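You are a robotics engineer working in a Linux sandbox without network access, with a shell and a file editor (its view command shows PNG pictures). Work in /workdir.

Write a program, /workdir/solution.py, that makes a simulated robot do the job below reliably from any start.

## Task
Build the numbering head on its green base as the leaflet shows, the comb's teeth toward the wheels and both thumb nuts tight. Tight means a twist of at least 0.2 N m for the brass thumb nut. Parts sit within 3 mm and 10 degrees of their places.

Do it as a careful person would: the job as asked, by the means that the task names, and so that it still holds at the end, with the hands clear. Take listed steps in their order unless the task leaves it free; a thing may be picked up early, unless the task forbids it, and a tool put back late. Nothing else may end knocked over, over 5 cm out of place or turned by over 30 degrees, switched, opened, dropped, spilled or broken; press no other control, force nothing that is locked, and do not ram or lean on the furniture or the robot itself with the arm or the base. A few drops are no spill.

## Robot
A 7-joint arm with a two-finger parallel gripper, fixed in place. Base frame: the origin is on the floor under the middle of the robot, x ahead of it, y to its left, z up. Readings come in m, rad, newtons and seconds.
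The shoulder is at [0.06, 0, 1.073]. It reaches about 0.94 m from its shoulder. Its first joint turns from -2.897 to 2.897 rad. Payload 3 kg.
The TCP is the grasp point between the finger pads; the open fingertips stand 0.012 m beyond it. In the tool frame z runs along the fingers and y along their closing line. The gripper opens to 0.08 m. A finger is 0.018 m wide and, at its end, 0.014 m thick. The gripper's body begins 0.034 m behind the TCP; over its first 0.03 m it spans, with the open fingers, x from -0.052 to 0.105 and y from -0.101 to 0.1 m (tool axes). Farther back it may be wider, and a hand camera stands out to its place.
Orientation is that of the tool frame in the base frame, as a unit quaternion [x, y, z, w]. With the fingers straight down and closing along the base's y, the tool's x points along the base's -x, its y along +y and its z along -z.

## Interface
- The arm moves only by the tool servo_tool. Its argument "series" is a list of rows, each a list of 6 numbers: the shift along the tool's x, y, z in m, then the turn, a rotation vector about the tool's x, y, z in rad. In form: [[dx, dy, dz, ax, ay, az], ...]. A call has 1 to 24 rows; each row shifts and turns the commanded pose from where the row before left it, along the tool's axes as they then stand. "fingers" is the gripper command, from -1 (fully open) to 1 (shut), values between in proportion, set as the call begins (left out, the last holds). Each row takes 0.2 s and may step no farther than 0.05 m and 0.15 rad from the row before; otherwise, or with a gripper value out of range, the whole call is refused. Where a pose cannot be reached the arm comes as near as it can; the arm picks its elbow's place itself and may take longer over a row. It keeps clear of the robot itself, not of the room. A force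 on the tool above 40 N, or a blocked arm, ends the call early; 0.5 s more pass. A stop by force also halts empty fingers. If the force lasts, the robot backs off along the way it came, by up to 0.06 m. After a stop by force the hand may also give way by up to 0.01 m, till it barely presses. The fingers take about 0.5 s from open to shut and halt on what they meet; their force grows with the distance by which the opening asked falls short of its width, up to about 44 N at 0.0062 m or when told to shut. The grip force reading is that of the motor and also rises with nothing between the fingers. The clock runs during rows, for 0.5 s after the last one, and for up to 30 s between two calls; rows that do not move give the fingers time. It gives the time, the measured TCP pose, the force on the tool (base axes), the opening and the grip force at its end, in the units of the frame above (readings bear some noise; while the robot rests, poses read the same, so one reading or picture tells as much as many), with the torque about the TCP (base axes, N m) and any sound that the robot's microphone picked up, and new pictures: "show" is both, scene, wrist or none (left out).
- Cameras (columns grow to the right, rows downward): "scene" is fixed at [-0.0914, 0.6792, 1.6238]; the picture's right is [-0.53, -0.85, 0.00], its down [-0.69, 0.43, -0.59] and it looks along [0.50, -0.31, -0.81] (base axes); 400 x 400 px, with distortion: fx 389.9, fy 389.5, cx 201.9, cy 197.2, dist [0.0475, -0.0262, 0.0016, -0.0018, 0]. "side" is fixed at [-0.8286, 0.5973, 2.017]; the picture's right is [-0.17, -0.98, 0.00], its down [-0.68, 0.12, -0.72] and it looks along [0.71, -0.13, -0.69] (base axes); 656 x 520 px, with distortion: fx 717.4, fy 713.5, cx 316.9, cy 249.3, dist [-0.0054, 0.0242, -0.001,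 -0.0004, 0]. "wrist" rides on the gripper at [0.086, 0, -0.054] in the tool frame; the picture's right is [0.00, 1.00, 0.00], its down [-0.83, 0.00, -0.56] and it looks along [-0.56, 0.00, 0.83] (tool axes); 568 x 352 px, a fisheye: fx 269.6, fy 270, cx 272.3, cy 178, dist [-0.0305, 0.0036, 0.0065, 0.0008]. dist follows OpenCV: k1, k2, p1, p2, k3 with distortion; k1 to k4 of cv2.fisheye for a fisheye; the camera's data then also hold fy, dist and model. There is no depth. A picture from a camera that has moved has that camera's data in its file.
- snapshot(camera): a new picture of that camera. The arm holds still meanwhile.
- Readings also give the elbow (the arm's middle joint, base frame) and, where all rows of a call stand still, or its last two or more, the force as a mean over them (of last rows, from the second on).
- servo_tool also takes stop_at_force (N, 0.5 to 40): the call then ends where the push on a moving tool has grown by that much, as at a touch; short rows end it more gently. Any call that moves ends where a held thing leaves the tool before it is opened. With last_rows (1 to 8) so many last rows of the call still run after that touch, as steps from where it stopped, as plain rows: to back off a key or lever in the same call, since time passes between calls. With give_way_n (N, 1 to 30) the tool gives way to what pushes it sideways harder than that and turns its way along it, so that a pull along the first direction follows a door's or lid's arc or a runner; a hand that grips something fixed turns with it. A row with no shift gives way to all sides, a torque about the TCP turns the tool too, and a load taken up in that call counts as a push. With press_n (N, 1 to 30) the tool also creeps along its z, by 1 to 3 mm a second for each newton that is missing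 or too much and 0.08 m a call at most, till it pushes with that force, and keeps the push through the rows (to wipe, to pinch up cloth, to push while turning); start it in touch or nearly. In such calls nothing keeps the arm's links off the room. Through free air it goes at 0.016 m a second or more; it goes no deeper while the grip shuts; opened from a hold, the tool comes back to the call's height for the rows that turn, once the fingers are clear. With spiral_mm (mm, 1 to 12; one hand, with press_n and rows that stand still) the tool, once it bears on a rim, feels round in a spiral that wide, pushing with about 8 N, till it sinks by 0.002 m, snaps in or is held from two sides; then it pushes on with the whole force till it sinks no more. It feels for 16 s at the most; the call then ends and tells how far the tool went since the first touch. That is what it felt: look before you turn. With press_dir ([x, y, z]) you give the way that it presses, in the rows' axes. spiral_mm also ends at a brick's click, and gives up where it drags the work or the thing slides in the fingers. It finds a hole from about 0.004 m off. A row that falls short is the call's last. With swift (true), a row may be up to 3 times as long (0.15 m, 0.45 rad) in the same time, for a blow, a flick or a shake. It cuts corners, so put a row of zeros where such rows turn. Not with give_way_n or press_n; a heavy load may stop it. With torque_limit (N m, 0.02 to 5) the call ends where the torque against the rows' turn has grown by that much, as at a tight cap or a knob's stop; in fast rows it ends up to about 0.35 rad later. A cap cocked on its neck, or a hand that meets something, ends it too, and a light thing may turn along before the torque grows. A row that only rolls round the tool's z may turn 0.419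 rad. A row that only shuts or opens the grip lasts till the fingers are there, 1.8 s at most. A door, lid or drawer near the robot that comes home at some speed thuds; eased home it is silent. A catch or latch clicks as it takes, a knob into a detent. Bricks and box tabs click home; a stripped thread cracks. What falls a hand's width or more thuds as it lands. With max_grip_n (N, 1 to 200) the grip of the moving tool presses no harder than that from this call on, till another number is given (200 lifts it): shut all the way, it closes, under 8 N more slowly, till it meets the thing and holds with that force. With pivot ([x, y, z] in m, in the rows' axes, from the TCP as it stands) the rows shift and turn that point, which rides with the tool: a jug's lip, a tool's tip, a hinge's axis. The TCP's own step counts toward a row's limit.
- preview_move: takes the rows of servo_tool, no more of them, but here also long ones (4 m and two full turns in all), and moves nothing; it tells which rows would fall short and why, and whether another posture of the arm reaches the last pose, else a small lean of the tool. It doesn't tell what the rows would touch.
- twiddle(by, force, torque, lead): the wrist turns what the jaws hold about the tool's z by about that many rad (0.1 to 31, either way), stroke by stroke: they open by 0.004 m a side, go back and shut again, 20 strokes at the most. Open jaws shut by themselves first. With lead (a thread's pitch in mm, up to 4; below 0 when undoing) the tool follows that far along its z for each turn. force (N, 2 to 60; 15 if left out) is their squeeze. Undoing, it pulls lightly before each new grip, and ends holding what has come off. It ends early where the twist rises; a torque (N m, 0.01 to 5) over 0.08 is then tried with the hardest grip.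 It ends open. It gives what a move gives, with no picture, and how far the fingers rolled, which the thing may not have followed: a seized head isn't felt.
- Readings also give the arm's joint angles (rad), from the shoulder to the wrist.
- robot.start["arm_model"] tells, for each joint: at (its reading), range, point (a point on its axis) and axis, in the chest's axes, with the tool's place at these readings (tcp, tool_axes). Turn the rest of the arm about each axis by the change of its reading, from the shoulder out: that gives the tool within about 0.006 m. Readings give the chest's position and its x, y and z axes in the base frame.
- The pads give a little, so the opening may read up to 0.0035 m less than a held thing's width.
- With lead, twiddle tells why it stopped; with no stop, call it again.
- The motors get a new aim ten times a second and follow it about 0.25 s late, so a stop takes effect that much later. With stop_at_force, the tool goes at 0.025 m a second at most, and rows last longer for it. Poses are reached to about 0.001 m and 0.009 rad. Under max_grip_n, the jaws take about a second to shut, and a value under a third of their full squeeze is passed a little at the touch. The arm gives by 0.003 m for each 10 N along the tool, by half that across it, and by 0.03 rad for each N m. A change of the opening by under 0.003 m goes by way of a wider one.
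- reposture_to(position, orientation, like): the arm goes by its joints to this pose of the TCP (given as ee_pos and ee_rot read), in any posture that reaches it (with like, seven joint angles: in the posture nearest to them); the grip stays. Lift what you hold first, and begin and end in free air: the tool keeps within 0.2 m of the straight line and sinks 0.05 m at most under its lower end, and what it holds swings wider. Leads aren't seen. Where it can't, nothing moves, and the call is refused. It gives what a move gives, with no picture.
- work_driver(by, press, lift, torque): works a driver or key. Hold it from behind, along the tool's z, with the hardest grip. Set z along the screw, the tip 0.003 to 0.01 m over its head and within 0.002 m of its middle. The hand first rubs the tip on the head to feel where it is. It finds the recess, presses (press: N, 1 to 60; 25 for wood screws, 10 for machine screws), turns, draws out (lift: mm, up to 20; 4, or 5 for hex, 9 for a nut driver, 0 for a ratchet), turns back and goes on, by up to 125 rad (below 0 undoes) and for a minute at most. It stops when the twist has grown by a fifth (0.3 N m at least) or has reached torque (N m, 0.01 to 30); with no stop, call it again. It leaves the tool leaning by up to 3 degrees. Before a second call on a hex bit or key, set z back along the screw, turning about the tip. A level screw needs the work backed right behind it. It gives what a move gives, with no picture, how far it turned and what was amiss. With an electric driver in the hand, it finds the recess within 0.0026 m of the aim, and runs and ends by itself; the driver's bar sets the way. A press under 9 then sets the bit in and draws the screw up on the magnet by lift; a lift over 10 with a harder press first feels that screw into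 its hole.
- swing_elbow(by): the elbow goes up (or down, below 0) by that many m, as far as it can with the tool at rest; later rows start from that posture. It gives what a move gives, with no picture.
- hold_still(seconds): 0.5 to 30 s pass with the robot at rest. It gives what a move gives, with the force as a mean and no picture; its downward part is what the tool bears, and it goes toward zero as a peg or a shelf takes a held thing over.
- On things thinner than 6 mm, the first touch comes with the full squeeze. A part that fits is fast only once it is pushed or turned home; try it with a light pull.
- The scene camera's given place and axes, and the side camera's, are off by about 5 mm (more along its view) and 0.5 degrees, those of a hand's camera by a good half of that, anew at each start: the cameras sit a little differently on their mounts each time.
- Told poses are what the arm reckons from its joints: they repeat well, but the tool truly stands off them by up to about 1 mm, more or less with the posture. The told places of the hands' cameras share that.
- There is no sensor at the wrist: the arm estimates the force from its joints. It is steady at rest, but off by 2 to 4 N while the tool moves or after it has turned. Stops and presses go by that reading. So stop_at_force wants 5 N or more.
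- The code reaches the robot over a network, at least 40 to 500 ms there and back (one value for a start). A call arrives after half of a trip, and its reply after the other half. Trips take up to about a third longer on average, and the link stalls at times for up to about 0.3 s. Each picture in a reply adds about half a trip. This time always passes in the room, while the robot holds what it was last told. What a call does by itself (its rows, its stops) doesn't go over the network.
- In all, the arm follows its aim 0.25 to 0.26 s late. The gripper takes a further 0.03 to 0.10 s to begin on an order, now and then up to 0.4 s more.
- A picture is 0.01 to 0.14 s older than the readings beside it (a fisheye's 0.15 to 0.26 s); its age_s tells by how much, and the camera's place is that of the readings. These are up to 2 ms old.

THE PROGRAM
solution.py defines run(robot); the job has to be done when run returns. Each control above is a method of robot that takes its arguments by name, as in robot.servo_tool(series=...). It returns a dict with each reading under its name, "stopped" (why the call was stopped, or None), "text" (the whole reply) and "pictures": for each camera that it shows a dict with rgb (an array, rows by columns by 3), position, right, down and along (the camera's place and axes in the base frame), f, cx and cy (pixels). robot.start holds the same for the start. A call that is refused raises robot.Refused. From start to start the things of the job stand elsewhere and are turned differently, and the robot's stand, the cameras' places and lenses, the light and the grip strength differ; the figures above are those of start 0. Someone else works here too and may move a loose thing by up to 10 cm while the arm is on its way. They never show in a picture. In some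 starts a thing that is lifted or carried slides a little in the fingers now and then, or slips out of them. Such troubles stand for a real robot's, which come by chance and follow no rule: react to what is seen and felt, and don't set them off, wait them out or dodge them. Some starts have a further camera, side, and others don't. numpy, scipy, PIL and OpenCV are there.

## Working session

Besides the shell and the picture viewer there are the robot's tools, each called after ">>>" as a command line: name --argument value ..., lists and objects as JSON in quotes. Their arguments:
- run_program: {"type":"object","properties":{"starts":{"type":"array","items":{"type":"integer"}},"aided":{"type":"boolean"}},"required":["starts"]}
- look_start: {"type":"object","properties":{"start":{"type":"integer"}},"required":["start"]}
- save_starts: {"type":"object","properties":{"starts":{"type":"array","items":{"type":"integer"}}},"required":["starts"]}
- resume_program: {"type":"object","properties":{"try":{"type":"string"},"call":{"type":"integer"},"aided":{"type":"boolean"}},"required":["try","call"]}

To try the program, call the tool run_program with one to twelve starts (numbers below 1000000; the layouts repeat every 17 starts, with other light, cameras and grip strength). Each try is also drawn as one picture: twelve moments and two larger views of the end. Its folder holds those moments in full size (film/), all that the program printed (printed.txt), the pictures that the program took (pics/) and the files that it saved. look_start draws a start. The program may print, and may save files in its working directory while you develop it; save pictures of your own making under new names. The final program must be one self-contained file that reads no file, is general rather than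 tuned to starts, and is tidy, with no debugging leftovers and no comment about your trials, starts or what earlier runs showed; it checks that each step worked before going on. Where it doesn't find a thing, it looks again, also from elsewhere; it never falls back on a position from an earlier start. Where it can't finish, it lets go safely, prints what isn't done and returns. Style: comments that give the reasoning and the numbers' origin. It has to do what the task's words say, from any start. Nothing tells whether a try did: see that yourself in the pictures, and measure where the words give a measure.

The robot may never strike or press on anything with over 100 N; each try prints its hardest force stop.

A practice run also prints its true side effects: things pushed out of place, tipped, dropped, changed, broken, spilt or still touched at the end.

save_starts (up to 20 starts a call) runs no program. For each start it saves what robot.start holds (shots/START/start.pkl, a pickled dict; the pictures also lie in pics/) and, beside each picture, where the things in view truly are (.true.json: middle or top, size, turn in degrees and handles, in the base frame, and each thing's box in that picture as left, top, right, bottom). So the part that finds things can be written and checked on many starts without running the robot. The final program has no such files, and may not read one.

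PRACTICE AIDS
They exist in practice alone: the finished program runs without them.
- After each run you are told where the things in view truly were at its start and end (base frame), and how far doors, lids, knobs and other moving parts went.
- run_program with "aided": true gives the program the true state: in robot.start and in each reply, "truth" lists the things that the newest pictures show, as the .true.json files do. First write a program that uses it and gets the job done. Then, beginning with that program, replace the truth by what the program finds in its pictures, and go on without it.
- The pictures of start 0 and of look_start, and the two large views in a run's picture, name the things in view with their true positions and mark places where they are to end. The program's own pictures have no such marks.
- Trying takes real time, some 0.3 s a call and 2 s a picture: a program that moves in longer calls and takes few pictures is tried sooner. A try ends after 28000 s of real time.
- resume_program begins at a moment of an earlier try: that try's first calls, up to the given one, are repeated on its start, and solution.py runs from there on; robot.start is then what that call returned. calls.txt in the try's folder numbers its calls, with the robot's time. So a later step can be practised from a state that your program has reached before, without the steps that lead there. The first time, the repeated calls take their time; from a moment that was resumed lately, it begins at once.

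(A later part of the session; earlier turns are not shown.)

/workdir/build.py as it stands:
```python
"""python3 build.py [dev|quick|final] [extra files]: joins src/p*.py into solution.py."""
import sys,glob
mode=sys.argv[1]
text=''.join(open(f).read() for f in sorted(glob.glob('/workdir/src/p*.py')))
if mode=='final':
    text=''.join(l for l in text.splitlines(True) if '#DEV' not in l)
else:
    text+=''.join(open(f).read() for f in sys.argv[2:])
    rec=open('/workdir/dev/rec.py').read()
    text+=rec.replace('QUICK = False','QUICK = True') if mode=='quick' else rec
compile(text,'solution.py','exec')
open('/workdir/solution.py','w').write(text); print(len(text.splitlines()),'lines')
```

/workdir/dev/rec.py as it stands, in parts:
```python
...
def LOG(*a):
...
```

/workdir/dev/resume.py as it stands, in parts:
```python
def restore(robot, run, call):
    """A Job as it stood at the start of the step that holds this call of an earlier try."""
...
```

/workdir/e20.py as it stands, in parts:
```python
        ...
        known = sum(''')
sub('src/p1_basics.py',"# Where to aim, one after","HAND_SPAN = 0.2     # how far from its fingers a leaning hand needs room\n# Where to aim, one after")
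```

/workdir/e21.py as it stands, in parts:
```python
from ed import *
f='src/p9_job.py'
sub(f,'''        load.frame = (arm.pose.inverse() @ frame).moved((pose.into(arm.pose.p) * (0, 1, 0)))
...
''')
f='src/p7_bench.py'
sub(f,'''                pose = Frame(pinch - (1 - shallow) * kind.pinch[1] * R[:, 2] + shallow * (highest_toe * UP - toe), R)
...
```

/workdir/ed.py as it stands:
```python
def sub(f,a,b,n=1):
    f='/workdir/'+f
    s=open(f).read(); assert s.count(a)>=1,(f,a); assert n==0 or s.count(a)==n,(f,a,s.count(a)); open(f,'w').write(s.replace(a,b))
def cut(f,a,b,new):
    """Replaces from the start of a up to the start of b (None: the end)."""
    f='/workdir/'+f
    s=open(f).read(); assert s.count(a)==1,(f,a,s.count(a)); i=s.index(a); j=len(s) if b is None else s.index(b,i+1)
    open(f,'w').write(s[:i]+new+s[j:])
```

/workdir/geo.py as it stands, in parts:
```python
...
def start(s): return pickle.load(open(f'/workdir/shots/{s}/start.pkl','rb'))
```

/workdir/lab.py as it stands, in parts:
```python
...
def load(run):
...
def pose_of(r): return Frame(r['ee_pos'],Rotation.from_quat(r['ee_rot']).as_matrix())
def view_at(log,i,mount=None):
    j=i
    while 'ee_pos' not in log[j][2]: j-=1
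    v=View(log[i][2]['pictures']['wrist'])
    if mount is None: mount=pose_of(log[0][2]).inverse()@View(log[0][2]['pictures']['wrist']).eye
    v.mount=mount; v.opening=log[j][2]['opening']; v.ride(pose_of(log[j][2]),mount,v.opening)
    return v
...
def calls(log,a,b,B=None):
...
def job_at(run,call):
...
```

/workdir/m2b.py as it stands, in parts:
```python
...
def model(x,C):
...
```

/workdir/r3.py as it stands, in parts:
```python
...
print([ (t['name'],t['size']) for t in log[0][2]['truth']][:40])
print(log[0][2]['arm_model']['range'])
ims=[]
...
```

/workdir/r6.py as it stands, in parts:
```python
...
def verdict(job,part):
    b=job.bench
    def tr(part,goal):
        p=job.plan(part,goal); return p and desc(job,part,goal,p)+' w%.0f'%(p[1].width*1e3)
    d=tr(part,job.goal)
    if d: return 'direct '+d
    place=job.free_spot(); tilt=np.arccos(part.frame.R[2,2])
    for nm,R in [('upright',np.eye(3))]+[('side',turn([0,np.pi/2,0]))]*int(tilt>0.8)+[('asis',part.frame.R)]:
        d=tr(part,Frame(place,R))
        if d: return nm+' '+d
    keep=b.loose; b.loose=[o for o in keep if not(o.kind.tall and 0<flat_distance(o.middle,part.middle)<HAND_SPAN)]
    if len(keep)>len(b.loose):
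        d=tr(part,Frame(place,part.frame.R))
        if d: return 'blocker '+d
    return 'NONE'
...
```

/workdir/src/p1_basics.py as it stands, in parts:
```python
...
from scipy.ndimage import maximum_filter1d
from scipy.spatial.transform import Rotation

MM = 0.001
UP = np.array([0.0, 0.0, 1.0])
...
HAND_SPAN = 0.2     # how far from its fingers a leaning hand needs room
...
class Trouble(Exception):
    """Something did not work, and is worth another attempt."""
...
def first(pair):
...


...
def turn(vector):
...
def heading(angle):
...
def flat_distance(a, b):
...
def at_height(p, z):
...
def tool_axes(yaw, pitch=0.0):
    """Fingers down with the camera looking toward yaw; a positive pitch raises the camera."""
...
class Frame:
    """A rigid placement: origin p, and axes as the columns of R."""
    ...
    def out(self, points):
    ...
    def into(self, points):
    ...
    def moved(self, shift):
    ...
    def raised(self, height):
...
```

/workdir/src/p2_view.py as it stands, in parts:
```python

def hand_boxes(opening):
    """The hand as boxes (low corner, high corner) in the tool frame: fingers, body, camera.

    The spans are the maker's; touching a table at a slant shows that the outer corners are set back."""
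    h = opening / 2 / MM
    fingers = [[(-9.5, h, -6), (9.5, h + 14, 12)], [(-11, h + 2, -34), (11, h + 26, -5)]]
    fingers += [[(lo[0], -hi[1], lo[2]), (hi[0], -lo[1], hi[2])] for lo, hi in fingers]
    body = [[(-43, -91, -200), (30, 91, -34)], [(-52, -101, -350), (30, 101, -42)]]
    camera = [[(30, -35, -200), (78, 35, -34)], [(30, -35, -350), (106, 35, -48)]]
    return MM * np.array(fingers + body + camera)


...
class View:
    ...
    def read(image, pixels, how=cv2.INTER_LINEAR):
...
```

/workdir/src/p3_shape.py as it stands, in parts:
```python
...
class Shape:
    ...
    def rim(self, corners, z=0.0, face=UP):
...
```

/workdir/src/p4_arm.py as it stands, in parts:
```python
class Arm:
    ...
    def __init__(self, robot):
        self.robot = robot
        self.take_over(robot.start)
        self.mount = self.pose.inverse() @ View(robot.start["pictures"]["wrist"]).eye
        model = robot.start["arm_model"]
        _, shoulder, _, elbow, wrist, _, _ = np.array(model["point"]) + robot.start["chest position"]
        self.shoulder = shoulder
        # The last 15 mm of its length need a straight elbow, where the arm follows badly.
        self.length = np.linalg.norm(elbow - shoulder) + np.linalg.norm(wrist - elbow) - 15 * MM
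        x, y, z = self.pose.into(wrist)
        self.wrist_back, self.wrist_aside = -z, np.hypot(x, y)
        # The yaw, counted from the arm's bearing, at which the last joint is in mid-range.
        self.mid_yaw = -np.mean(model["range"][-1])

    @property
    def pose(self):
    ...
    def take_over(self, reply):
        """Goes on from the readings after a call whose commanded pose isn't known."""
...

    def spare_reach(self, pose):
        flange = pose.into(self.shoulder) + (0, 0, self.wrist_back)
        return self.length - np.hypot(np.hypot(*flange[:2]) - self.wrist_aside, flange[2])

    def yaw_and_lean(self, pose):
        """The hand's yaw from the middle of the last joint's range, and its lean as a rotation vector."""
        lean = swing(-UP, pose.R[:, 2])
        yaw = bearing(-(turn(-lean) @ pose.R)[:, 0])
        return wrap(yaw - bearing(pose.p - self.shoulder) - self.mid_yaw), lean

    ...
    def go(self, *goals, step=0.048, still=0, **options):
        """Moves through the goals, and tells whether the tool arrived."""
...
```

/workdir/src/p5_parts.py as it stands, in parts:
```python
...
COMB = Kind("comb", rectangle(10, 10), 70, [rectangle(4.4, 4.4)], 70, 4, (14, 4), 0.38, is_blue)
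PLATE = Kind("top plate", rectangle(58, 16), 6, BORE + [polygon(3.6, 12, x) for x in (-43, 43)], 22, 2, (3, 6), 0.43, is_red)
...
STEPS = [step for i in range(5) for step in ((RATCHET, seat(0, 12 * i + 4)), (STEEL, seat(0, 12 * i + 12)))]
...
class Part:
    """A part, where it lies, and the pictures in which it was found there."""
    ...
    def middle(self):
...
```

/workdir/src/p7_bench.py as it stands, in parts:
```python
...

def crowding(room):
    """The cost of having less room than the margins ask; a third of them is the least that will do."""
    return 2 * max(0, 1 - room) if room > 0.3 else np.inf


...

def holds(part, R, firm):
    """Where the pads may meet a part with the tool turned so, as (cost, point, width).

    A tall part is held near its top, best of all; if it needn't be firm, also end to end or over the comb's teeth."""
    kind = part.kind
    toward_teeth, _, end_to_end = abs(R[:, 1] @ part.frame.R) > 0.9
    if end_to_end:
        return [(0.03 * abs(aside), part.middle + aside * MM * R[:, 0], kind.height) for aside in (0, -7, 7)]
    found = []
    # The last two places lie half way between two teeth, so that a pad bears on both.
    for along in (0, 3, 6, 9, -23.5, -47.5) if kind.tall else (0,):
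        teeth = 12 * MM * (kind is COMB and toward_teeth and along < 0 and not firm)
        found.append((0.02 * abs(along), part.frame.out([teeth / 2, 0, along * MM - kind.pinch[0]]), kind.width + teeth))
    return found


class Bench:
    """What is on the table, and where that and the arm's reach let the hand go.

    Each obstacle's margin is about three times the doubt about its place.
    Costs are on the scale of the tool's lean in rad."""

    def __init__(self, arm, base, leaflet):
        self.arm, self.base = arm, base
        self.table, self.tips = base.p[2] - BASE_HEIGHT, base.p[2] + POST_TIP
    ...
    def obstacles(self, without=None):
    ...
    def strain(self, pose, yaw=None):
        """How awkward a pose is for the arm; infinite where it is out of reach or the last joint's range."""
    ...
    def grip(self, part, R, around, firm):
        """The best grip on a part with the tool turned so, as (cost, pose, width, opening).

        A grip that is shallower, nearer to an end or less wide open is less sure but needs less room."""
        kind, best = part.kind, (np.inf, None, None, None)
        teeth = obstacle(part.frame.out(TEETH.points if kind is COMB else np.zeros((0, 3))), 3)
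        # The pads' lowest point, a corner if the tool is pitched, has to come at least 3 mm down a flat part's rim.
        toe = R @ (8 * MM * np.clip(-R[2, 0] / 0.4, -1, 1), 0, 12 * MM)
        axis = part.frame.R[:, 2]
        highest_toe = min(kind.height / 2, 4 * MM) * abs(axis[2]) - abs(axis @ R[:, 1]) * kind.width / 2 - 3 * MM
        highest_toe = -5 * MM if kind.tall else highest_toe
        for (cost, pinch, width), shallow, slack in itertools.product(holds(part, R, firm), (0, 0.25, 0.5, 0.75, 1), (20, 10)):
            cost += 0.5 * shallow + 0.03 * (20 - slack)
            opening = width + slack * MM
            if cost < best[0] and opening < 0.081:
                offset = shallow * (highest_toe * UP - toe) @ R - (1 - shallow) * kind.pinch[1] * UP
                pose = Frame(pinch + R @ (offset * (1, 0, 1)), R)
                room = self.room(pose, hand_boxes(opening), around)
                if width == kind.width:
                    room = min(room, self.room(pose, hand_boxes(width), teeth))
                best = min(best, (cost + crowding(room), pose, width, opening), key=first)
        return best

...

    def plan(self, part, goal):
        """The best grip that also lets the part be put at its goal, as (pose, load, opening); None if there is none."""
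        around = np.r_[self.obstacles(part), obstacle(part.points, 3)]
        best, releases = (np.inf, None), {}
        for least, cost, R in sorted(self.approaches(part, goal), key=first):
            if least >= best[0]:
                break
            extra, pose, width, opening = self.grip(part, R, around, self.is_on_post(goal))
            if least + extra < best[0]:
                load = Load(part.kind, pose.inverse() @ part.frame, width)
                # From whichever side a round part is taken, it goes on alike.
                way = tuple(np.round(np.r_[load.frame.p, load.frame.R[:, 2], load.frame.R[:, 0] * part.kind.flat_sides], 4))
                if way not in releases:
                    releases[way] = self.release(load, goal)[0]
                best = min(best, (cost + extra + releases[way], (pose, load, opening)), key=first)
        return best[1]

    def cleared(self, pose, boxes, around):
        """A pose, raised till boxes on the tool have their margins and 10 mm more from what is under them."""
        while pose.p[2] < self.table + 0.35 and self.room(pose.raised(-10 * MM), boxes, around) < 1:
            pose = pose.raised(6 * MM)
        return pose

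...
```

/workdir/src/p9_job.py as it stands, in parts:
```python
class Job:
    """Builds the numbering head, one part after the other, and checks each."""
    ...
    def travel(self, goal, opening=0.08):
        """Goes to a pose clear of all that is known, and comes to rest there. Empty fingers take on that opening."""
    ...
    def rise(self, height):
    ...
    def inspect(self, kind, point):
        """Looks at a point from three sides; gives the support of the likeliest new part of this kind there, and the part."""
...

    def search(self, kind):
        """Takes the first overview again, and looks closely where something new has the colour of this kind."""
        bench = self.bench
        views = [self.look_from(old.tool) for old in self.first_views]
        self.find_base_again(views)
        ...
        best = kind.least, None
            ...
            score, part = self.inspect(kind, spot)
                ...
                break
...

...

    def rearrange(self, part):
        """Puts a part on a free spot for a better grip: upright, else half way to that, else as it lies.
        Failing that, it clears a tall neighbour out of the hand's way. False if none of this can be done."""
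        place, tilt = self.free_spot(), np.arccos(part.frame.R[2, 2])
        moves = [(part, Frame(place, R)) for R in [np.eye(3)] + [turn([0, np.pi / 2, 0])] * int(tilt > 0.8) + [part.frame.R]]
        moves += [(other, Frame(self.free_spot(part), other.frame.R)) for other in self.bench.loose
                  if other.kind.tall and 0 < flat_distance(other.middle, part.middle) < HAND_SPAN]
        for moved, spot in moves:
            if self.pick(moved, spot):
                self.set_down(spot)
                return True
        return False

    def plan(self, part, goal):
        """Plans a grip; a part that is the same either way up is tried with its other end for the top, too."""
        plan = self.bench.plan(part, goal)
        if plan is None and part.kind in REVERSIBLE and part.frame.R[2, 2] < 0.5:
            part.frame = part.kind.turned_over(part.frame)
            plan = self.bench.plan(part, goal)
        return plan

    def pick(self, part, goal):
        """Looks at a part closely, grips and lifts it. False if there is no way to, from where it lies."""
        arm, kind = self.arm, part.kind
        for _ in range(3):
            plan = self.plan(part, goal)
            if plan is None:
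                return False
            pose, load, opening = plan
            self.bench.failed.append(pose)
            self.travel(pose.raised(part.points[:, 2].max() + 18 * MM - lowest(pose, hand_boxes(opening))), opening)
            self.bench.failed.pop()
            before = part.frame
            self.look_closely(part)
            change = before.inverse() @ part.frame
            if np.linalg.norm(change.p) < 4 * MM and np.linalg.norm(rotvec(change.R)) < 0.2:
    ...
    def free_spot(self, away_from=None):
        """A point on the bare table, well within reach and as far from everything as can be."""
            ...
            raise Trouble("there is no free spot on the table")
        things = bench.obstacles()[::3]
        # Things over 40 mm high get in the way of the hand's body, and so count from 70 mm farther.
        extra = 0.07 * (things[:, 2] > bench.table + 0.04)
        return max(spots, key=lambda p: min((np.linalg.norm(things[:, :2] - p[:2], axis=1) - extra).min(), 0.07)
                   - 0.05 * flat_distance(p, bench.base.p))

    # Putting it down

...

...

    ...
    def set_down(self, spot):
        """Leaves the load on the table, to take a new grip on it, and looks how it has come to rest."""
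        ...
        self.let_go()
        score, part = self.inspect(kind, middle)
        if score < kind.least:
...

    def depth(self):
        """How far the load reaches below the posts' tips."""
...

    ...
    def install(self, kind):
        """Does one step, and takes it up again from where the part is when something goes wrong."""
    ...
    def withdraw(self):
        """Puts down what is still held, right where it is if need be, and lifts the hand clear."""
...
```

```bash
cd /workdir; cat > e22.py <<'E'
from ed import *
sub('src/p1_basics.py',"from scipy.spatial.transform","from scipy.spatial import ConvexHull\nfrom scipy.spatial.transform")
sub('src/p2_view.py',"def hand_boxes(opening):","def hand_boxes(opening, tip=12):")
sub('src/p2_view.py',"(9.5, h + 14, 12)]","(9.5, h + 14, tip)]")
f='src/p7_bench.py'
sub(f,'''def crowding(room):''','''def toe(R):
    """The way from the TCP to the fingertips' lowest point, which is a corner if the tool is pitched."""
    return R @ (8 * MM * np.clip(-R[2, 0] / 0.4, -1, 1), 0, 12 * MM)


def crowding(room):''')
sub(f,'''        # The pads' lowest point, a corner if the tool is pitched, has to come at least 3 mm down a flat part's rim.
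        toe = R @ (8 * MM * np.clip(-R[2, 0] / 0.4, -1, 1), 0, 12 * MM)
''','''        # The pads have to come at least 3 mm down a flat part's rim.
''')
sub(f,"highest_toe * UP - toe) @ R","highest_toe * UP - toe(R)) @ R")
sub(f,'''                room = self.room(pose, hand_boxes(opening), around)
''','''                # The fingertips come down gently, so their last 2 mm may touch what the part lies on.
                room = self.room(pose, hand_boxes(opening, tip=10), around)
''')
sub(f,'''    def cleared(self, pose, boxes, around):''','''    def openness(self, point, things):
        """How far a point is from the nearest thing, up to 70 mm.

        Things over 40 mm high get in the way of the hand's body, and so count from 70 mm farther."""
        extra = 0.07 * (things[:, 2] > self.table + 0.04)
        return min((np.linalg.norm(things[:, :2] - point[:2], axis=1) - extra).min(), 0.07)

    def open_ways(self, part, around):
        """The shifts, of about half a part's size, that bump into nothing and leave it more in the open; the best first."""
        points, length = part.points, max(part.kind.radius, part.kind.height / 2) + 10 * MM
        walls = around[(around[:, 2] > points[:, 2].min() + 2 * MM) & (around[:, 2] < points[:, 2].max() + 30 * MM)]
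        outline = ConvexHull(points[:, :2]).equations

        def touched(shift):
            return np.sum(((walls[:, :2] - shift[:2]) @ outline[:, :2].T + outline[:, 2]).max(1) < 2 * MM)

        shifts = [length * heading(way) for way in np.arange(24) * np.pi / 12]
        gains = [(self.openness(part.middle + shift, around) - self.openness(part.middle, around), shift) for shift in shifts
                 if max(touched(share * shift) for share in (0.25, 0.5, 0.75, 1)) <= touched(0 * shift)]
        return [shift for gain, shift in sorted(gains, key=first, reverse=True) if gain > 3 * MM]

    def plan_drag(self, part):
        """How to draw a part out with the shut fingertips on top of it, as (pose, shift); None if there is no way."""
        around, boxes = self.obstacles(part), hand_boxes(0, tip=10)
        roof = ConvexHull(part.points).equations
        roof = roof[roof[:, 2] > 0.01]
        axes = [tool_axes(yaw, pitch) for yaw in np.arange(24) * np.pi / 12 for pitch in np.arange(-0.75, 1, 0.125)]
        for shift in self.open_ways(part, around):
            best, front = (np.inf, None), part.points[np.argmax(part.points @ shift)]
            for forward, R in itertools.product((0, 0.35, 0.7), axes):
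                touch = part.middle + forward * (front - part.middle)
                pose = Frame(at_height(touch, np.min(-(roof[:, :2] @ touch[:2] + roof[:, 3]) / roof[:, 2])) - toe(R), R)
                cost = 0.5 * forward + max(self.strain(pose), self.strain(pose.moved(shift)))
                if cost < best[0]:
                    cost += crowding(min(self.room(pose.moved(share * shift), boxes, around) for share in (0, 0.5, 1)))
                    best = min(best, (cost, pose), key=first)
            if best[1]:
                return best[1], shift
        return None

    def cleared(self, pose, boxes, around):''')
f='src/p9_job.py'
cut(f,"    def rearrange(self, part):","    def plan(self, part, goal):",'''    def rearrange(self, part):
        """Gets a part into a better place for a grip, and tells whether there was a way to.

        It goes to a free spot: upright, else half way to that, else as it lies. With no room for
        the fingers round it, it is drawn out; with no room for the hand, a tall neighbour has to go."""
        place, tilt = self.free_spot(), np.arccos(np.clip(part.frame.R[2, 2], -1, 1))
        stances = [np.eye(3)] + [turn([0, np.pi / 2, 0])] * int(tilt > 0.8) + [part.frame.R]
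        neighbours = [other for other in self.bench.loose if other.kind.tall and 0 < flat_distance(other.middle, part.middle) < HAND_SPAN]
        return (any(self.move(part, Frame(place, R)) for R in stances) or self.drag(part)
                or any(self.move(other, Frame(self.free_spot(part), other.frame.R)) for other in neighbours))

    def move(self, part, spot):
        picked = self.pick(part, spot)
        if picked:
            self.set_down(spot)
        return picked

    def drag(self, part):
        """Draws a part out under the fingertips, whose rubber holds better than what it lies on."""
        arm, plan = self.arm, self.bench.plan_drag(part)
        if plan:
            pose, shift = plan
            LOG(' drag', part.kind.name, 'yaw %.2f pitch %.2f' % (arm.yaw_and_lean(pose)[0], np.arcsin(pose.R[2, 0])), self.bench.base.into(part.middle) * 1e3, shift @ self.bench.base.R * 1e3, 'call', len(REC.log) - 1)  #DEV
            self.travel(pose.raised(15 * MM), 0)
            arm.go(pose.raised(-3 * MM), step=0.002, stop_at_force=5)
            LOG('  touch', (arm.pose.p - pose.p) * 1e3, arm.now["wrist_force"])  #DEV
            arm.go(arm.aim.moved(shift), step=0.004, press_n=4, press_dir=(-UP @ pose.R).tolist())
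            LOG('  dragged', (arm.pose.p - pose.p - shift) * 1e3, arm.now["wrist_force"], arm.now["stopped"])  #DEV
            arm.take_over(arm.now)
            self.rise(20 * MM)
            self.bench.loose.remove(part)
            self.find_again(part.kind, part.middle + 0.8 * shift)
        return bool(plan)

''')
cut(f,"        things = bench.obstacles()[::3]","    # Putting it down",'''        things = bench.obstacles()[::3]
        return max(spots, key=lambda spot: bench.openness(spot, things) - 0.05 * flat_distance(spot, bench.base.p))

''')
cut(f,"        score, part = self.inspect(kind, middle)","    def depth(self):",'''        self.find_again(kind, middle)

''')
sub(f,'''    def search(self, kind):''','''    def find_again(self, kind, point):
        score, part = self.inspect(kind, point)
        if score < kind.least:
            raise Trouble(f"the {kind.name} didn't stay where it was left")
        self.bench.loose.insert(0, part)

    def search(self, kind):''')
sub('r6.py',"    keep=b.loose;","""    def dr():
        p=b.plan_drag(part)
        return p and 'yaw %.1f pitch %.2f at %s shift %s'%(job.arm.yaw_and_lean(p[0])[0],np.arcsin(p[0].R[2,0]),(b.base.into(p[0].p+toe(p[0].R))*1e3).round(),(p[1]@b.base.R*1e3).round())
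    d=dr()
    if d: return 'drag '+d
    keep=b.loose;""")
sub('r6.py',"d=tr(part,Frame(place,part.frame.R))\n","d=tr(part,Frame(place,part.frame.R)) or dr()\n")
E
python3 e22.py; sed -i 's/        stances = \[np.eye(3)\]/        ways_up = [np.eye(3)]/; s/for R in stances) or self.drag/for R in ways_up) or self.drag/' src/p9_job.py; OMP_NUM_THREADS=1 timeout 570 python3 r6.py "i in (0,8,13,14,18,19,23,24,28,32,35,38,42,48,'c45','c85','c124','c220','c126')" > o1.txt; cut -c1-140 o1.txt
```

```text
0 107 sleeve [ 33 -75 -19] tilt 90: drag yaw 0.4 pitch 0.88 at [ 58. -81. -12.] shift [39. 23.  0.] 20s
8 111 ratchet [-221  139  -15] tilt 179: side yaw -0.6 pitch -0.50 roll -0.00 room 0.5 slack 10 pinch [ 8 11] | yaw 0.2 lean 0.99 drop 8 w29
13 115 p plate [-53 -38  -2] tilt 1: drag yaw 1.3 pitch -0.12 at [-95. -33.   0.] shift [-35. -61.   0.] 5s
14 115 umb nut [-60  25   4] tilt 7: upright yaw -0.9 pitch -0.77 roll -0.01 room 1.0 slack 20 pinch [ 4 10] | yaw -0.8 lean 0.59 drop 4 w26
18 115 l wheel [22 25  6] tilt 25: drag yaw -0.8 pitch -0.75 at [27. 36.  5.] shift [14. 25.  0.] 8s
19 115 umb nut [-376   85  -21] tilt 179: side yaw 1.0 pitch -0.51 roll 0.02 room 1.3 slack 20 pinch [ 4 10] | yaw 0.5 lean 0.99 drop 8 w26 
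23 116 p plate [-94 -32 -27] tilt 1: drag yaw 0.9 pitch 0.00 at [-100.  -52.  -24.] shift [-35. -61.   0.] 4s
24 116 ratchet [-58 104 -27] tilt 177: asis yaw 1.0 pitch 0.06 roll 0.00 room 0.5 slack 20 pinch [-1 11] | yaw -0.8 lean 0.06 drop 2 w29 2s
28 116 umb nut [ 22 -52   2] tilt 160: asis yaw 2.0 pitch -0.48 roll 0.01 room 0.5 slack 20 pinch [0 8] | yaw -0.7 lean 0.48 drop 0 w26 4s
32 118 ratchet [-158   25  -27] tilt 178: asis yaw -1.9 pitch -0.03 roll 0.02 room 0.3 slack 20 pinch [ 1 11] | yaw -0.7 lean 0.04 drop 2 w2
35 119 p plate [ -1 -46  -3] tilt 0: drag yaw -0.9 pitch 0.50 at [ 39. -61.  -1.] shift [ 35. -61.   0.] 5s
38 123 p plate [-134 -104  -23] tilt 14: drag yaw -0.7 pitch 0.00 at [-134. -104.  -20.] shift [ 68. -18.   0.] 2s
42 123 ratchet [-123   56  -27] tilt 176: drag yaw -0.4 pitch 0.00 at [-123.   56.  -25.] shift [ 7. 25.  0.] 1s
48 129 ratchet [-16  40  -3] tilt 1: direct yaw -0.9 pitch -0.51 roll -0.01 room 0.0 slack 20 pinch [ 8 11] | yaw -0.0 lean 0.52 drop 34 w29
c45 136 ratchet [-35  22   1] tilt 19: drag yaw -0.7 pitch -0.63 at [-35.  22.   3.] shift [-25.  -0.   0.] 20s
c85 136 l wheel [19 23  4] tilt 19: blocker yaw 2.0 pitch 0.98 roll -0.00 room 0.4 slack 20 pinch [-9 12] | yaw -0.8 lean 0.33 drop 0 w38 28
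c124 136 ratchet [-72  29  -4] tilt 2: direct yaw 0.2 pitch -0.41 roll -0.02 room 0.0 slack 20 pinch [ 8 11] | yaw -0.1 lean 0.39 drop 30 w2
c220 136 comb [ 144 -163  -15] tilt 90: drag yaw -1.3 pitch 0.00 at [ 144. -163.   -4.] shift [12. 43.  0.] 2s
c45 146 ratchet [-75 173  -6] tilt 1: direct yaw -0.6 pitch -0.02 roll -0.01 room 3.3 slack 20 pinch [0 6] | yaw -0.3 lean 0.00 drop 24 w29 
c45 151 ratchet [-152    3  -27] tilt 178: asis yaw 0.6 pitch 0.04 roll -0.01 room 0.4 slack 20 pinch [-1 11] | yaw -0.8 lean 0.04 drop 2 w2
c126 151 ratchet [-91  48 -27] tilt 3: drag yaw -2.4 pitch 0.12 at [-91.  48. -25.] shift [-18.  18.   0.] 3s
```

```bash
cd /workdir; cat > e23.py <<'E'
from ed import *
f='src/p7_bench.py'
cut(f,"def holds(part, R, firm):","class Bench:",'''def holds(part, R, firm):
    """Where the pads may meet a part with the tool turned so, as (cost, point, width).

    A tall part is best held near its top. If the grip needn't be firm, it may also be end to end,
    over the comb's teeth, or off the plate's middle."""
    kind = part.kind
    toward_teeth, _, end_to_end = abs(R[:, 1] @ part.frame.R) > 0.9
    if end_to_end:
        return [(0.03 * abs(aside), part.middle + aside * MM * R[:, 0], kind.height) for aside in (0, -7, 7)]
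    places = [(0, 0, 0)]
    if kind.tall:
        # The two low places lie half way between teeth, so that a pad bears on two.
        teeth = 12 * (kind is COMB and toward_teeth and not firm)
        places += [(0, 3, 0), (0, 6, 0), (0, 9, 0), (teeth / 2, -23.5, teeth), (teeth / 2, -47.5, teeth)]
    elif kind is PLATE and not firm:
        places += [(x, 0, 0) for x in (-22, 22, -44, 44)]
    return [(0.02 * np.hypot(x, z), part.frame.out([x * MM, 0, z * MM - kind.pinch[0]]), kind.width + wider * MM)
            for x, z, wider in places]


''')
E
python3 e23.py; OMP_NUM_THREADS=1 timeout 570 python3 r6.py "i in (12,13,23,35,38,45)" | cut -c1-140
cat > dev/t10.py <<'E'


# Test: goes on from just after a search in an earlier try of the short job.
import glob as _glob
def run(robot):
    for f in sorted(_glob.glob('/workdir/runs/*/calls.txt')):
        name = f.split('/')[-2]
        if name[:3] not in RESUMED: continue
        log, notes = _pickle.load(open(f'/workdir/runs/{name}/log.pkl', 'rb'))
        hit = [i for i, c in enumerate(log) if c[2].get('t') == robot.start['t'] and c[2].get('ee_pos') == robot.start['ee_pos']]
        if hit: break
    call = hit[0]; print('resumed', name, call)
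    n = [n for n in notes if n[1] == 'search' and n[0] <= call + 1][-1]
    job = restore(robot, name, call); b = job.bench
    kinds = {k.name: k for k, _ in STEPS}
    short = [STEPS[i] for i in (0, 1, 2, 11, 12, 13, 14)]
    done = 7 - len(job.steps)
    known = [Part(kinds[k], Frame(p, R), job.first_views) for k, p, R in n[4]]
    b.built, b.loose, job.steps = known[:done], known[done:], short[done:]
    REC.base = b.base.p
    try:
        for k in range(MORE):
            kind = job.steps[0][0]
            job.search(kind)
            job.install(kind)
            b.built.append(Part(kind, job.goal)); job.steps.pop(0)
            print('fitted', kind.name)
    except (Trouble, Lost) as e: print('FAILED', e)
    job.withdraw()
RESUMED = ('018',)
MORE = 1
def _recover(self, kind, _r=Job.recover):
    steps = self.steps
    left = sum(p.kind is kind for p in self.first_parts) - sum(p.kind is kind for p in self.bench.built)
    self.steps = [steps[0]] * left
    try: return _r(self, kind)
    finally: self.steps = steps
Job.recover = _recover
E
python3 build.py quick dev/resume.py dev/t10.py; sed -n '36,42p' runs/018_start136/calls.txt | cut -c1-100; python3 - <<'E'
exec(open('/workdir/lab.py').read())
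for run in ('018_start136','018_start151','018_start146','018_start142'):
    log,notes=load(run); print(run,[(n[0],n[2][-6:],log[n[0]-1][2].get('t')) for n in notes if n[1]=='search'])
E
```

```text
12 115 comb [115 -88 -19] tilt 90: side yaw -0.4 pitch 0.00 roll 0.00 room 0.9 slack 20 pinch [23  4] | yaw -0.9 lean 0.00 drop 2 w32 1s
13 115 p plate [-53 -38  -2] tilt 1: upright yaw 0.4 pitch -0.52 roll 0.01 room 0.6 slack 20 pinch [-32  32] | yaw -0.9 lean 0.46 drop 0 w32
23 116 p plate [-94 -32 -27] tilt 1: upright yaw -1.0 pitch -0.00 roll -0.02 room 0.9 slack 20 pinch [44 12] | yaw -0.9 lean 0.00 drop 0 w32
35 119 p plate [ -1 -46  -3] tilt 0: upright yaw 0.5 pitch 0.92 roll 0.10 room 0.2 slack 10 pinch [20 46] | yaw 0.7 lean 0.87 drop 4 w32 7s
38 123 p plate [-134 -104  -23] tilt 14: upright yaw 1.8 pitch 0.00 roll 0.09 room 0.2 slack 20 pinch [44  9] | yaw -0.8 lean 0.17 drop 4 w3
45 129 comb [107 -54 -19] tilt 90: side yaw -1.3 pitch 0.00 roll -0.02 room 1.0 slack 20 pinch [47  5] | yaw -0.7 lean 0.00 drop 0 w20 2s
1842 lines
36 73.4 s servo_tool
37 73.7 s snapshot
38 76.4 s servo_tool
39 76.7 s snapshot
40 80.8 s servo_tool
41 81.1 s snapshot
42 85.8 s servo_tool
018_start136 [(39, 'atchet', 76.4), (79, ' wheel', 155.1), (118, 'atchet', 229.9), (175, 'sleeve', 329.4), (214, 'comb', 426.7)]
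018_start151 [(39, 'atchet', 76.4), (80, ' wheel', 155.3), (120, 'atchet', 232.3), (137, 'atchet', 269.2), (181, 'sleeve', 351.6)]
018_start146 [(39, 'atchet', 65.5), (78, ' wheel', 130.3), (113, 'atchet', 187.2), (154, 'sleeve', 254.4)]
018_start142 [(34, 'atchet', 66.0), (95, ' wheel', 165.8), (143, 'atchet', 267.4), (184, 'sleeve', 347.0), (254, 'comb', 501.1), (295, ' plate', 580.6), (323, 'mb nut', 656.4), (365, 'mb nut', 752.4)]
```

>>> resume_program --try "018_start136" --call 38 --aided true

```text
start 136: the program ran to its end; ended at 77 s after 0 calls; force stops 0; side effects: none; picture: runs/019_start136/film.png
truly, at the start (base frame, m): black ratchet middle [0.469, 0.184, 0.763], turned -34.0 degrees; steel number wheel middle [0.115, 0.501, 0.765], turned -22.0 degrees; black ratchet middle [0.522, 0.148, 0.763], turned -21.0 degrees; steel number wheel middle [0.18, 0.475, 0.765], turned 50.0 degrees; black ratchet middle [0.575, 0.111, 0.763], turned -8.0 degrees; steel number wheel middle [0.245, 0.449, 0.765], turned 122.0 degrees; black ratchet middle [0.505, 0.236, 0.763], turned 5.0 degrees; steel number wheel middle [0.141, 0.566, 0.765], turned -166.0 degrees; black ratchet middle [0.558, 0.2, 0.763], turned 18.0 degrees; steel number wheel middle [0.271, 0.514, 0.765], turned -94.0 degrees; brass letter wheel middle [0.206, 0.54, 0.765], turned -22.0 degrees; blue pawl comb middle [0.425, 0.75, 0.775], turned 95.0 degrees; brass sleeve middle [0.361, 0.338, 0.775], turned 53.0 degrees; red top plate middle [0.619, 0.317, 0.759], turned -53.0 degrees; brass thumb nut middle [0.478, 0.072, 0.747], turned -31.0 degrees; brass thumb nut middle [0.698, 0.245, 0.747], turned -7.0 degrees
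truly, at the end (base frame, m): black ratchet middle [0.447, 0.354, 0.77], turned -45.0 degrees; steel number wheel middle [0.115, 0.501, 0.765], turned -22.0 degrees; black ratchet middle [0.522, 0.148, 0.763], turned -21.0 degrees; steel number wheel middle [0.18, 0.475, 0.765], turned 50.0 degrees; black ratchet middle [0.575, 0.111, 0.763], turned -8.0 degrees; steel number wheel middle [0.245, 0.449, 0.765], turned 122.0 degrees; black ratchet middle [0.505, 0.236, 0.763], turned 5.0 degrees; steel number wheel middle [0.141, 0.566, 0.765], turned -166.0 degrees; black ratchet middle [0.558, 0.2, 0.763], turned 18.0 degrees; steel number wheel middle [0.271, 0.514, 0.765], turned -94.0 degrees; brass letter wheel middle [0.206, 0.54, 0.765], turned -22.0 degrees; blue pawl comb middle [0.425, 0.75, 0.775], turned 95.0 degrees; brass sleeve middle [0.361, 0.338, 0.775], turned 53.0 degrees; red top plate middle [0.619, 0.317, 0.759], turned -53.0 degrees; brass thumb nut middle [0.478, 0.072, 0.747], turned -31.0 degrees; brass thumb nut middle [0.698, 0.245, 0.747], turned -7.0 degrees
CRASH IndexError('list index out of range')
```

```bash
cd /workdir; cat runs/019_start136/dev.txt | tail -5; python3 - <<'E'
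from ed import *
exec(open('/workdir/lab.py').read())
l,_=load('019_start136'); print({k:v for k,v in l[0][2].items() if k not in('pictures','truth','arm_model','text')})
l,_=load('018_start136'); print({k:v for k,v in l[38][2].items() if k not in('pictures','truth','arm_model','text')})
cut('dev/t10.py',"    for f in sorted(_glob","    n = [n for n in notes","""    hits = []
    for f in sorted(_glob.glob('/workdir/runs/*/log.pkl')):
        name = f.split('/')[-2]
        if name[:3] not in RESUMED: continue
        log, notes = _pickle.load(open(f, 'rb'))
        hits += [(abs(c[2]['t'] - robot.start['t']) / 3 + 1e3 * np.linalg.norm(np.subtract(c[2]['ee_pos'], robot.start['ee_pos'])), name, i) for i, c in enumerate(log) if 'ee_pos' in c[2]]
    _, name, call = min(hits); print('resumed', min(hits))
    log, notes = _pickle.load(open(f'/workdir/runs/{name}/log.pkl', 'rb'))
""")
E
python3 build.py quick dev/resume.py dev/t10.py
```

```text
    call = hit[0]; print('resumed', name, call)
           ~~~^^^
IndexError: list index out of range

END t 76.4 cpu 1
{'stopped': None, 't': 76.4, 'ee_pos': [0.2201, 0.5777, 1.01], 'ee_rot': [-0.37, 0.913, -0.066, -0.159], 'wrist_force': [0.0, 0.2, -0.5], 'mean force': [-0.21, 0.47, -0.12], 'torque': [0.06, 0.19, 0.03], 'opening': 0.08, 'grip_force': 0.1, 'joint angles': [1.009, 0.41, 0.284, 1.648, 0.054, 1.403, 0.501], 'elbow': [0.146, 0.1801, 1.3311], "joints allow a turn about the tool's z of": [1.571, -4.712], 'chest position': [0.0002, 0.0001, 1.0731], 'chest axes': [[1.0, 0.0001, 0.0], [-0.0001, 1.0, 0.0], [0.0, 0.0, 1.0]]}
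{'stopped': None, 't': 76.4, 'ee_pos': [0.2202, 0.5777, 1.0099], 'ee_rot': [-0.37, 0.913, -0.066, -0.159], 'wrist_force': [0.0, 0.2, -0.5], 'mean force': [-0.21, 0.47, -0.12], 'torque': [0.06, 0.19, 0.03], 'opening': 0.08, 'grip_force': 0.1, 'joint angles': [1.009, 0.41, 0.284, 1.648, 0.054, 1.403, 0.501], 'elbow': [0.146, 0.18, 1.331], "joints allow a turn about the tool's z of": [1.571, -4.712], 'chest position': [0.0002, 0.0001, 1.0731], 'chest axes': [[1.0, 0.0001, 0.0], [-0.0001, 1.0, 0.0], [0.0, 0.0, 1.0]]}
1843 lines
```

>>> resume_program --try "018_start136" --call 38 --aided true

```text
start 136: the program ran to its end; ended at 364 s after 85 calls; force stops 0; side effects: none; picture: runs/020_start136/film.png
truly, at the start (base frame, m): black ratchet middle [0.469, 0.184, 0.763], turned -34.0 degrees; steel number wheel middle [0.115, 0.501, 0.765], turned -22.0 degrees; black ratchet middle [0.522, 0.148, 0.763], turned -21.0 degrees; steel number wheel middle [0.18, 0.475, 0.765], turned 50.0 degrees; black ratchet middle [0.575, 0.111, 0.763], turned -8.0 degrees; steel number wheel middle [0.245, 0.449, 0.765], turned 122.0 degrees; black ratchet middle [0.505, 0.236, 0.763], turned 5.0 degrees; steel number wheel middle [0.141, 0.566, 0.765], turned -166.0 degrees; black ratchet middle [0.558, 0.2, 0.763], turned 18.0 degrees; steel number wheel middle [0.271, 0.514, 0.765], turned -94.0 degrees; brass letter wheel middle [0.206, 0.54, 0.765], turned -22.0 degrees; blue pawl comb middle [0.425, 0.75, 0.775], turned 95.0 degrees; brass sleeve middle [0.361, 0.338, 0.775], turned 53.0 degrees; red top plate middle [0.619, 0.317, 0.759], turned -53.0 degrees; brass thumb nut middle [0.478, 0.072, 0.747], turned -31.0 degrees; brass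 thumb nut middle [0.698, 0.245, 0.747], turned -7.0 degrees
truly, at the end (base frame, m): black ratchet middle [0.447, 0.354, 0.77], turned -45.0 degrees; steel number wheel middle [0.115, 0.501, 0.765], turned -22.0 degrees; black ratchet middle [0.522, 0.148, 0.763], turned -21.0 degrees; steel number wheel middle [0.18, 0.475, 0.765], turned 50.0 degrees; black ratchet middle [0.575, 0.111, 0.763], turned -8.0 degrees; steel number wheel middle [0.245, 0.449, 0.765], turned 122.0 degrees; black ratchet middle [0.505, 0.236, 0.763], turned 5.0 degrees; steel number wheel middle [0.141, 0.566, 0.765], turned -166.0 degrees; black ratchet middle [0.558, 0.2, 0.763], turned 18.0 degrees; steel number wheel middle [0.271, 0.514, 0.765], turned -94.0 degrees; brass letter wheel middle [0.206, 0.54, 0.765], turned -22.0 degrees; blue pawl comb middle [0.425, 0.75, 0.775], turned 95.0 degrees; brass sleeve middle [0.367, 0.575, 0.775], turned 69.0 degrees; red top plate middle [0.619, 0.317, 0.759], turned -53.0 degrees; brass thumb nut middle [0.478, 0.072, 0.747], turned -31.0 degrees; brass thumb nut middle [0.698, 0.245, 0.747], turned -7.0 degrees
resumed (np.float64(0.14142135623731356), '018_start136', 38)
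black ratchet: the arm didn't get to its goal
black ratchet: the arm didn't get to its goal
black ratchet: the arm didn't get to its goal
black ratchet: the arm didn't get to its goal
black ratchet: the arm didn't get to its goal
black ratchet: the arm didn't get to its goal
black ratchet: the arm didn't get to its goal
black ratchet: the arm didn't get to its goal
FAILED the black ratchet can't be fitted
```

```bash
cd /workdir; cut -c1-330 runs/020_start136/dev.txt | head -40; python3 - <<'E'
exec(open('/workdir/lab.py').read())
l,_=load('020_start136')
for n,k,r in l[1:]:
    if r.get('stopped') or 'short' in r.get('text',''): print(r['text'][:700]); break
E
```

```text
  base sup 0.71 [-0.13  0.36  0.01] -0.0
  spots [0.73]
  inspect black ratchet [-36.  20.  -3.] sup 0.48 True tilt 19 err [-0.9  0.3 -0.5] tilt 19 call 12
 drag black ratchet yaw -0.74 pitch -0.63 [-35.12  21.34   0.63] [-25.5   -0.01   0.  ] call 12
   short None [-4.57 -0.41 -4.62 -0.12  2.42 -1.72] [-0.1, 0.6, 1.8] [0.632, 0.532, 0.099, 2.562, 0.003, -0.572, -0.091]
   short None [-4.17  0.37 -4.42  2.36  1.39 -2.52] [-0.7, 0.2, 1.7] [0.63, 0.534, 0.105, 2.562, 0.012, -0.574, -0.098]
TROUBLE black ratchet the arm didn't get to its goal call 15 None
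 drag black ratchet yaw -0.74 pitch -0.63 [-35.12  21.34   0.63] [-25.5   -0.01   0.  ] call 17
   short None [-6.85 -0.41 -6.8  -5.24 18.19  2.35] [0.6, -1.1, 0.4] [0.649, 0.574, 0.073, 2.538, -0.028, -0.576, -0.058]
  touch [1.4  0.82 6.52] [0.6, -1.1, 0.4]
   short None [ 2.14 14.16  3.6   3.28  5.95 -2.95] [0.8, -1.7, -1.0] [0.623, 0.586, 0.068, 2.527, -0.056, -0.567, -0.063]
  dragged [-8.43 11.05  2.42] [0.8, -1.7, -1.0] None
  inspect black ratchet [-55.52  21.34   0.63] sup 0.55 True tilt 17 err [-1.   0.2 -0.2] tilt 19 call 27
 drag black ratchet yaw -0.74 pitch -0.63 [-35.12  21.44   0.96] [-25.5   -0.01   0.  ] call 27
   short None [-4.88  0.09 -4.51  0.91  4.91 -2.05] [0.4, -1.5, 0.4] [0.665, 0.529, 0.063, 2.56, -0.019, -0.565, -0.058]
   short None [-4.61 -0.34 -6.8  -0.59 -0.3   0.37] [0.7, -0.9, 0.6] [0.653, 0.525, 0.072, 2.569, -0.023, -0.574, -0.058]
TROUBLE black ratchet the arm didn't get to its goal call 30 None
 drag black ratchet yaw -0.74 pitch -0.63 [-35.12  21.44   0.96] [-25.5   -0.01   0.  ] call 32
   short None [-12.19   0.01 -14.53  -0.78   6.27   1.24] [0.5, 0.5, 1.3] [0.574, 0.553, 0.169, 2.553, 0.059, -0.578, -0.154]
  touch [ 0.97  0.99 15.92] [0.5, 0.5, 1.3]
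  dragged [ 0.74  0.72 10.82] [0.7, 0.4, 1.1] None
  inspect black ratchet [-55.52  21.43   0.96] sup 0.55 True tilt 18 err [-0.7  0.3 -0.3] tilt 19 call 42
 hover sleeve sup 0.73 [0.16 0.45 0.34] err [-0.5  0.6  0.1] tilt 0
 pick sleeve yaw -0.85 pitch 0.00 roll 0.00 spare 334 open 0.04 pinch [0. 0. 4.] call 44
 hand sup 0.92 [ 0.81  0.12 -0.67] [-0.02  0.36  0.  ] err [-1.1 -0.8  0.3] tilt 0 op 0.0196
 set down sleeve tilt 0 low 1.7 pitch -0.00 None
   NEW brass sleeve [367. 575. 775.] yaw 69.0 tilt 0 call 55
  inspect sleeve [177.04 -77.73   6.76] sup 0.84 True tilt 0 err [-0.3 -0.2  0.3] tilt 0 call 59
   short None [-17.93  -4.09 -21.61  -1.62  -0.35   0.03] [-2.3, -1.3, 0.9] [0.426, 0.414, 0.265, 2.63, -0.082, -0.571, -0.346]
   short None [-15.7   -2.34 -18.64  -2.48  -0.77  -2.54] [-3.0, -0.2, 1.0] [0.346, 0.438, 0.363, 2.628, -0.009, -0.578, -0.431]
TROUBLE black ratchet the arm didn't get to its goal call 62 None
   short None [-13.58  -3.21 -16.72   2.47   9.61   0.04] [-2.0, 0.5, -0.8] [0.36, 0.442, 0.353, 2.625, 0.005, -0.572, -0.435]
   short None [-15.21  -3.12 -18.13  -4.36   4.4    6.5 ] [-2.1, -0.7, 0.0] [0.344, 0.438, 0.363, 2.627, -0.012, -0.571, -0.421]
TROUBLE black ratchet the arm didn't get to its goal call 66 None
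   short None [  53.55   -5.95  -31.74 -170.53 -356.52 2043.81] [-1.7, 1.2, -0.4] [0.635, 0.332, 0.101, 2.66, -0.002, -0.576, -0.838]
   short None [  67.14   -9.    -38.34  -47.91 -206.2   966.01] [-1.8, 0.5, 0.9] [1.548, 0.412, -0.761, 2.667, -0.031, -0.572, -1.616]
TROUBLE black ratchet the arm didn't get to its goal call 71 None
   short None [-16.2   -3.14 -18.49   0.48   4.46   6.61] [-2.1, 0.0, -0.3] [0.346, 0.436, 0.368, 2.627, 0.009, -0.572, -0.433]
   short None [-15.7   -3.91 -19.42  -3.21   1.5   -1.37] [-2.1, -0.4, 1.7] [0.335, 0.435, 0.37, 2.628, -0.01, -0.572, -0.433]
TROUBLE black ratchet the arm didn't get to its goal call 75 None
t: 128.3
ee_pos: [0.4467, 0.3543, 0.8074]
ee_rot: [-0.365, 0.879, 0.117, 0.283]
wrist_force: [-0.1, 0.6, 1.8]
torque: [-0.51, -0.22, 0.1]
opening: 0.0
grip_force: 30.4
joint angles: [0.632, 0.532, 0.099, 2.562, 0.003, -0.572, -0.091]
elbow: [0.242, 0.1431, 1.3039]
out of reach, approached as far as the arm can: row 3 (row 3: joint 6 at its end (1 is at the shoulder); short by 0.007 m and 0.0 rad)
joints allow a turn about the tool's z of: [2.443, -3.84]
chest position: [0.0002, 0.0001, 1.0731]
chest axes: [[1.0, 0.0, 0.0], [0.0, 1.0, 0.0], [0.0, 0.0, 1.0]]
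```

```bash
cd /workdir; cat > e24.py <<'E'
from ed import *
f='src/p4_arm.py'
cut(f,"        # The last 15 mm of its length","        x, y, z = self.pose.into(wrist)",'''        self.upper, self.fore = np.linalg.norm(elbow - shoulder), np.linalg.norm(wrist - elbow)
''')
sub(f,'''        self.mid_yaw = -np.mean(model["range"][-1])
''','''        self.mid_yaw = -np.mean(model["range"][-1])
        self.least_bend = self.wrist_bend(self.pose) - (robot.start["joint angles"][5] - model["range"][5][0])
''')
cut(f,"    def spare_reach(self, pose):","    def yaw_and_lean(self, pose):",'''    def wrist_from_shoulder(self, pose):
        """How far the wrist is from the shoulder, and the angle between that way and the tool's axis."""
        x, y, z = pose.into(self.shoulder)
        across, along = np.hypot(x, y) - self.wrist_aside, -z - self.wrist_back
        return np.hypot(across, along), np.arctan2(across, along)

    def spare_reach(self, pose):
        """The last 15 mm of the arm's length don't count: they need a straight elbow, where it follows badly."""
        return self.upper + self.fore - 15 * MM - self.wrist_from_shoulder(pose)[0]

    def wrist_bend(self, pose):
        """The angle from the tool's axis to the forearm, which the sixth joint limits as the tool points outward."""
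        far, angle = self.wrist_from_shoulder(pose)
        return angle - np.arccos(np.clip((self.fore ** 2 + far ** 2 - self.upper ** 2) / (2 * self.fore * far), -1, 1))

''')
E
python3 e24.py; cat > r7.py <<'E'
exec(open('/workdir/lab.py').read())
job,log,notes=job_at('018_start136',40); arm=job.arm
print(arm.least_bend, arm.wrist_back, arm.wrist_aside, log[0][2]['joint angles'])
for run in ('020_start136','018_start136','018_start151','018_start142'):
  l,_=load(run); seen=set()
  for i,(n,k,r) in enumerate(l):
    if 'ee_pos' in r:
        q=r['joint angles']; pred=arm.wrist_bend(pose_of(r))-arm.least_bend-0.576
        key=(round(q[5],1),round(q[4]))
        if (q[5]<-0.1 or abs(q[4])>1) and key not in seen: seen.add(key); print(run,i,'q5 %.2f q6 %.2f pred %.2f'%(q[4],q[5],pred),'short' in r['text'])
for d in (0.35,0.4,0.45,0.5,0.55,0.6,0.65,0.7):
    print(d,[max([p for p in np.arange(0,1.3,0.02) if arm.wrist_bend(Frame(at_height(arm.shoulder+(d,0,0),z),tool_axes(0,p) if 0 else turn([0,-p,0])@tool_axes(0)))>arm.least_bend]).round(2) for z in (0.755,0.785,0.87)])
E
python3 r7.py
```

```text
-0.36292839611047634 0.20687146888559324 0.08802076664695094 [0.386, -0.627, -0.003, 2.608, -0.003, 1.162, 0.384]
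020_start136 13 q5 0.09 q6 -0.38 pred -0.38 False
020_start136 14 q5 0.00 q6 -0.57 pred -0.57 True
020_start136 17 q5 0.00 q6 -0.50 pred -0.50 False
020_start136 60 q5 -0.70 q6 -0.57 pred -0.48 False
018_start136 125 q5 1.12 q6 0.20 pred 0.01 False
018_start136 132 q5 1.15 q6 0.45 pred 0.16 False
018_start136 134 q5 1.13 q6 0.45 pred 0.17 False
018_start136 182 q5 -1.93 q6 0.18 pred -0.31 False
018_start136 183 q5 -2.23 q6 1.08 pred -0.52 False
018_start136 197 q5 -1.36 q6 1.09 pred 0.57 False
018_start136 198 q5 -1.66 q6 1.25 pred 0.79 False
018_start136 200 q5 -1.66 q6 1.23 pred 0.80 False
018_start136 203 q5 -1.20 q6 1.52 pred 1.05 False
018_start136 204 q5 -1.27 q6 1.56 pred 1.03 False
018_start136 217 q5 -1.11 q6 1.42 pred 1.07 False
018_start136 219 q5 -1.36 q6 1.18 pred 0.67 False
018_start136 224 q5 -1.30 q6 1.26 pred 0.77 False
018_start151 165 q5 -0.16 q6 -0.31 pred -0.31 False
018_start151 166 q5 -0.34 q6 -0.46 pred -0.45 False
018_start151 167 q5 -0.23 q6 -0.35 pred -0.35 False
018_start142 222 q5 2.67 q6 0.43 pred -0.77 False
018_start142 225 q5 2.76 q6 0.59 pred -0.88 False
0.35 [np.float64(0.32), np.float64(0.36), np.float64(0.54)]
0.4 [np.float64(0.38), np.float64(0.42), np.float64(0.58)]
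0.45 [np.float64(0.44), np.float64(0.48), np.float64(0.62)]
0.5 [np.float64(0.52), np.float64(0.56), np.float64(0.68)]
0.55 [np.float64(0.58), np.float64(0.62), np.float64(0.72)]
0.6 [np.float64(0.66), np.float64(0.68), np.float64(0.78)]
0.65 [np.float64(0.74), np.float64(0.76), np.float64(0.84)]
0.7 [np.float64(0.82), np.float64(0.84), np.float64(0.92)]
```

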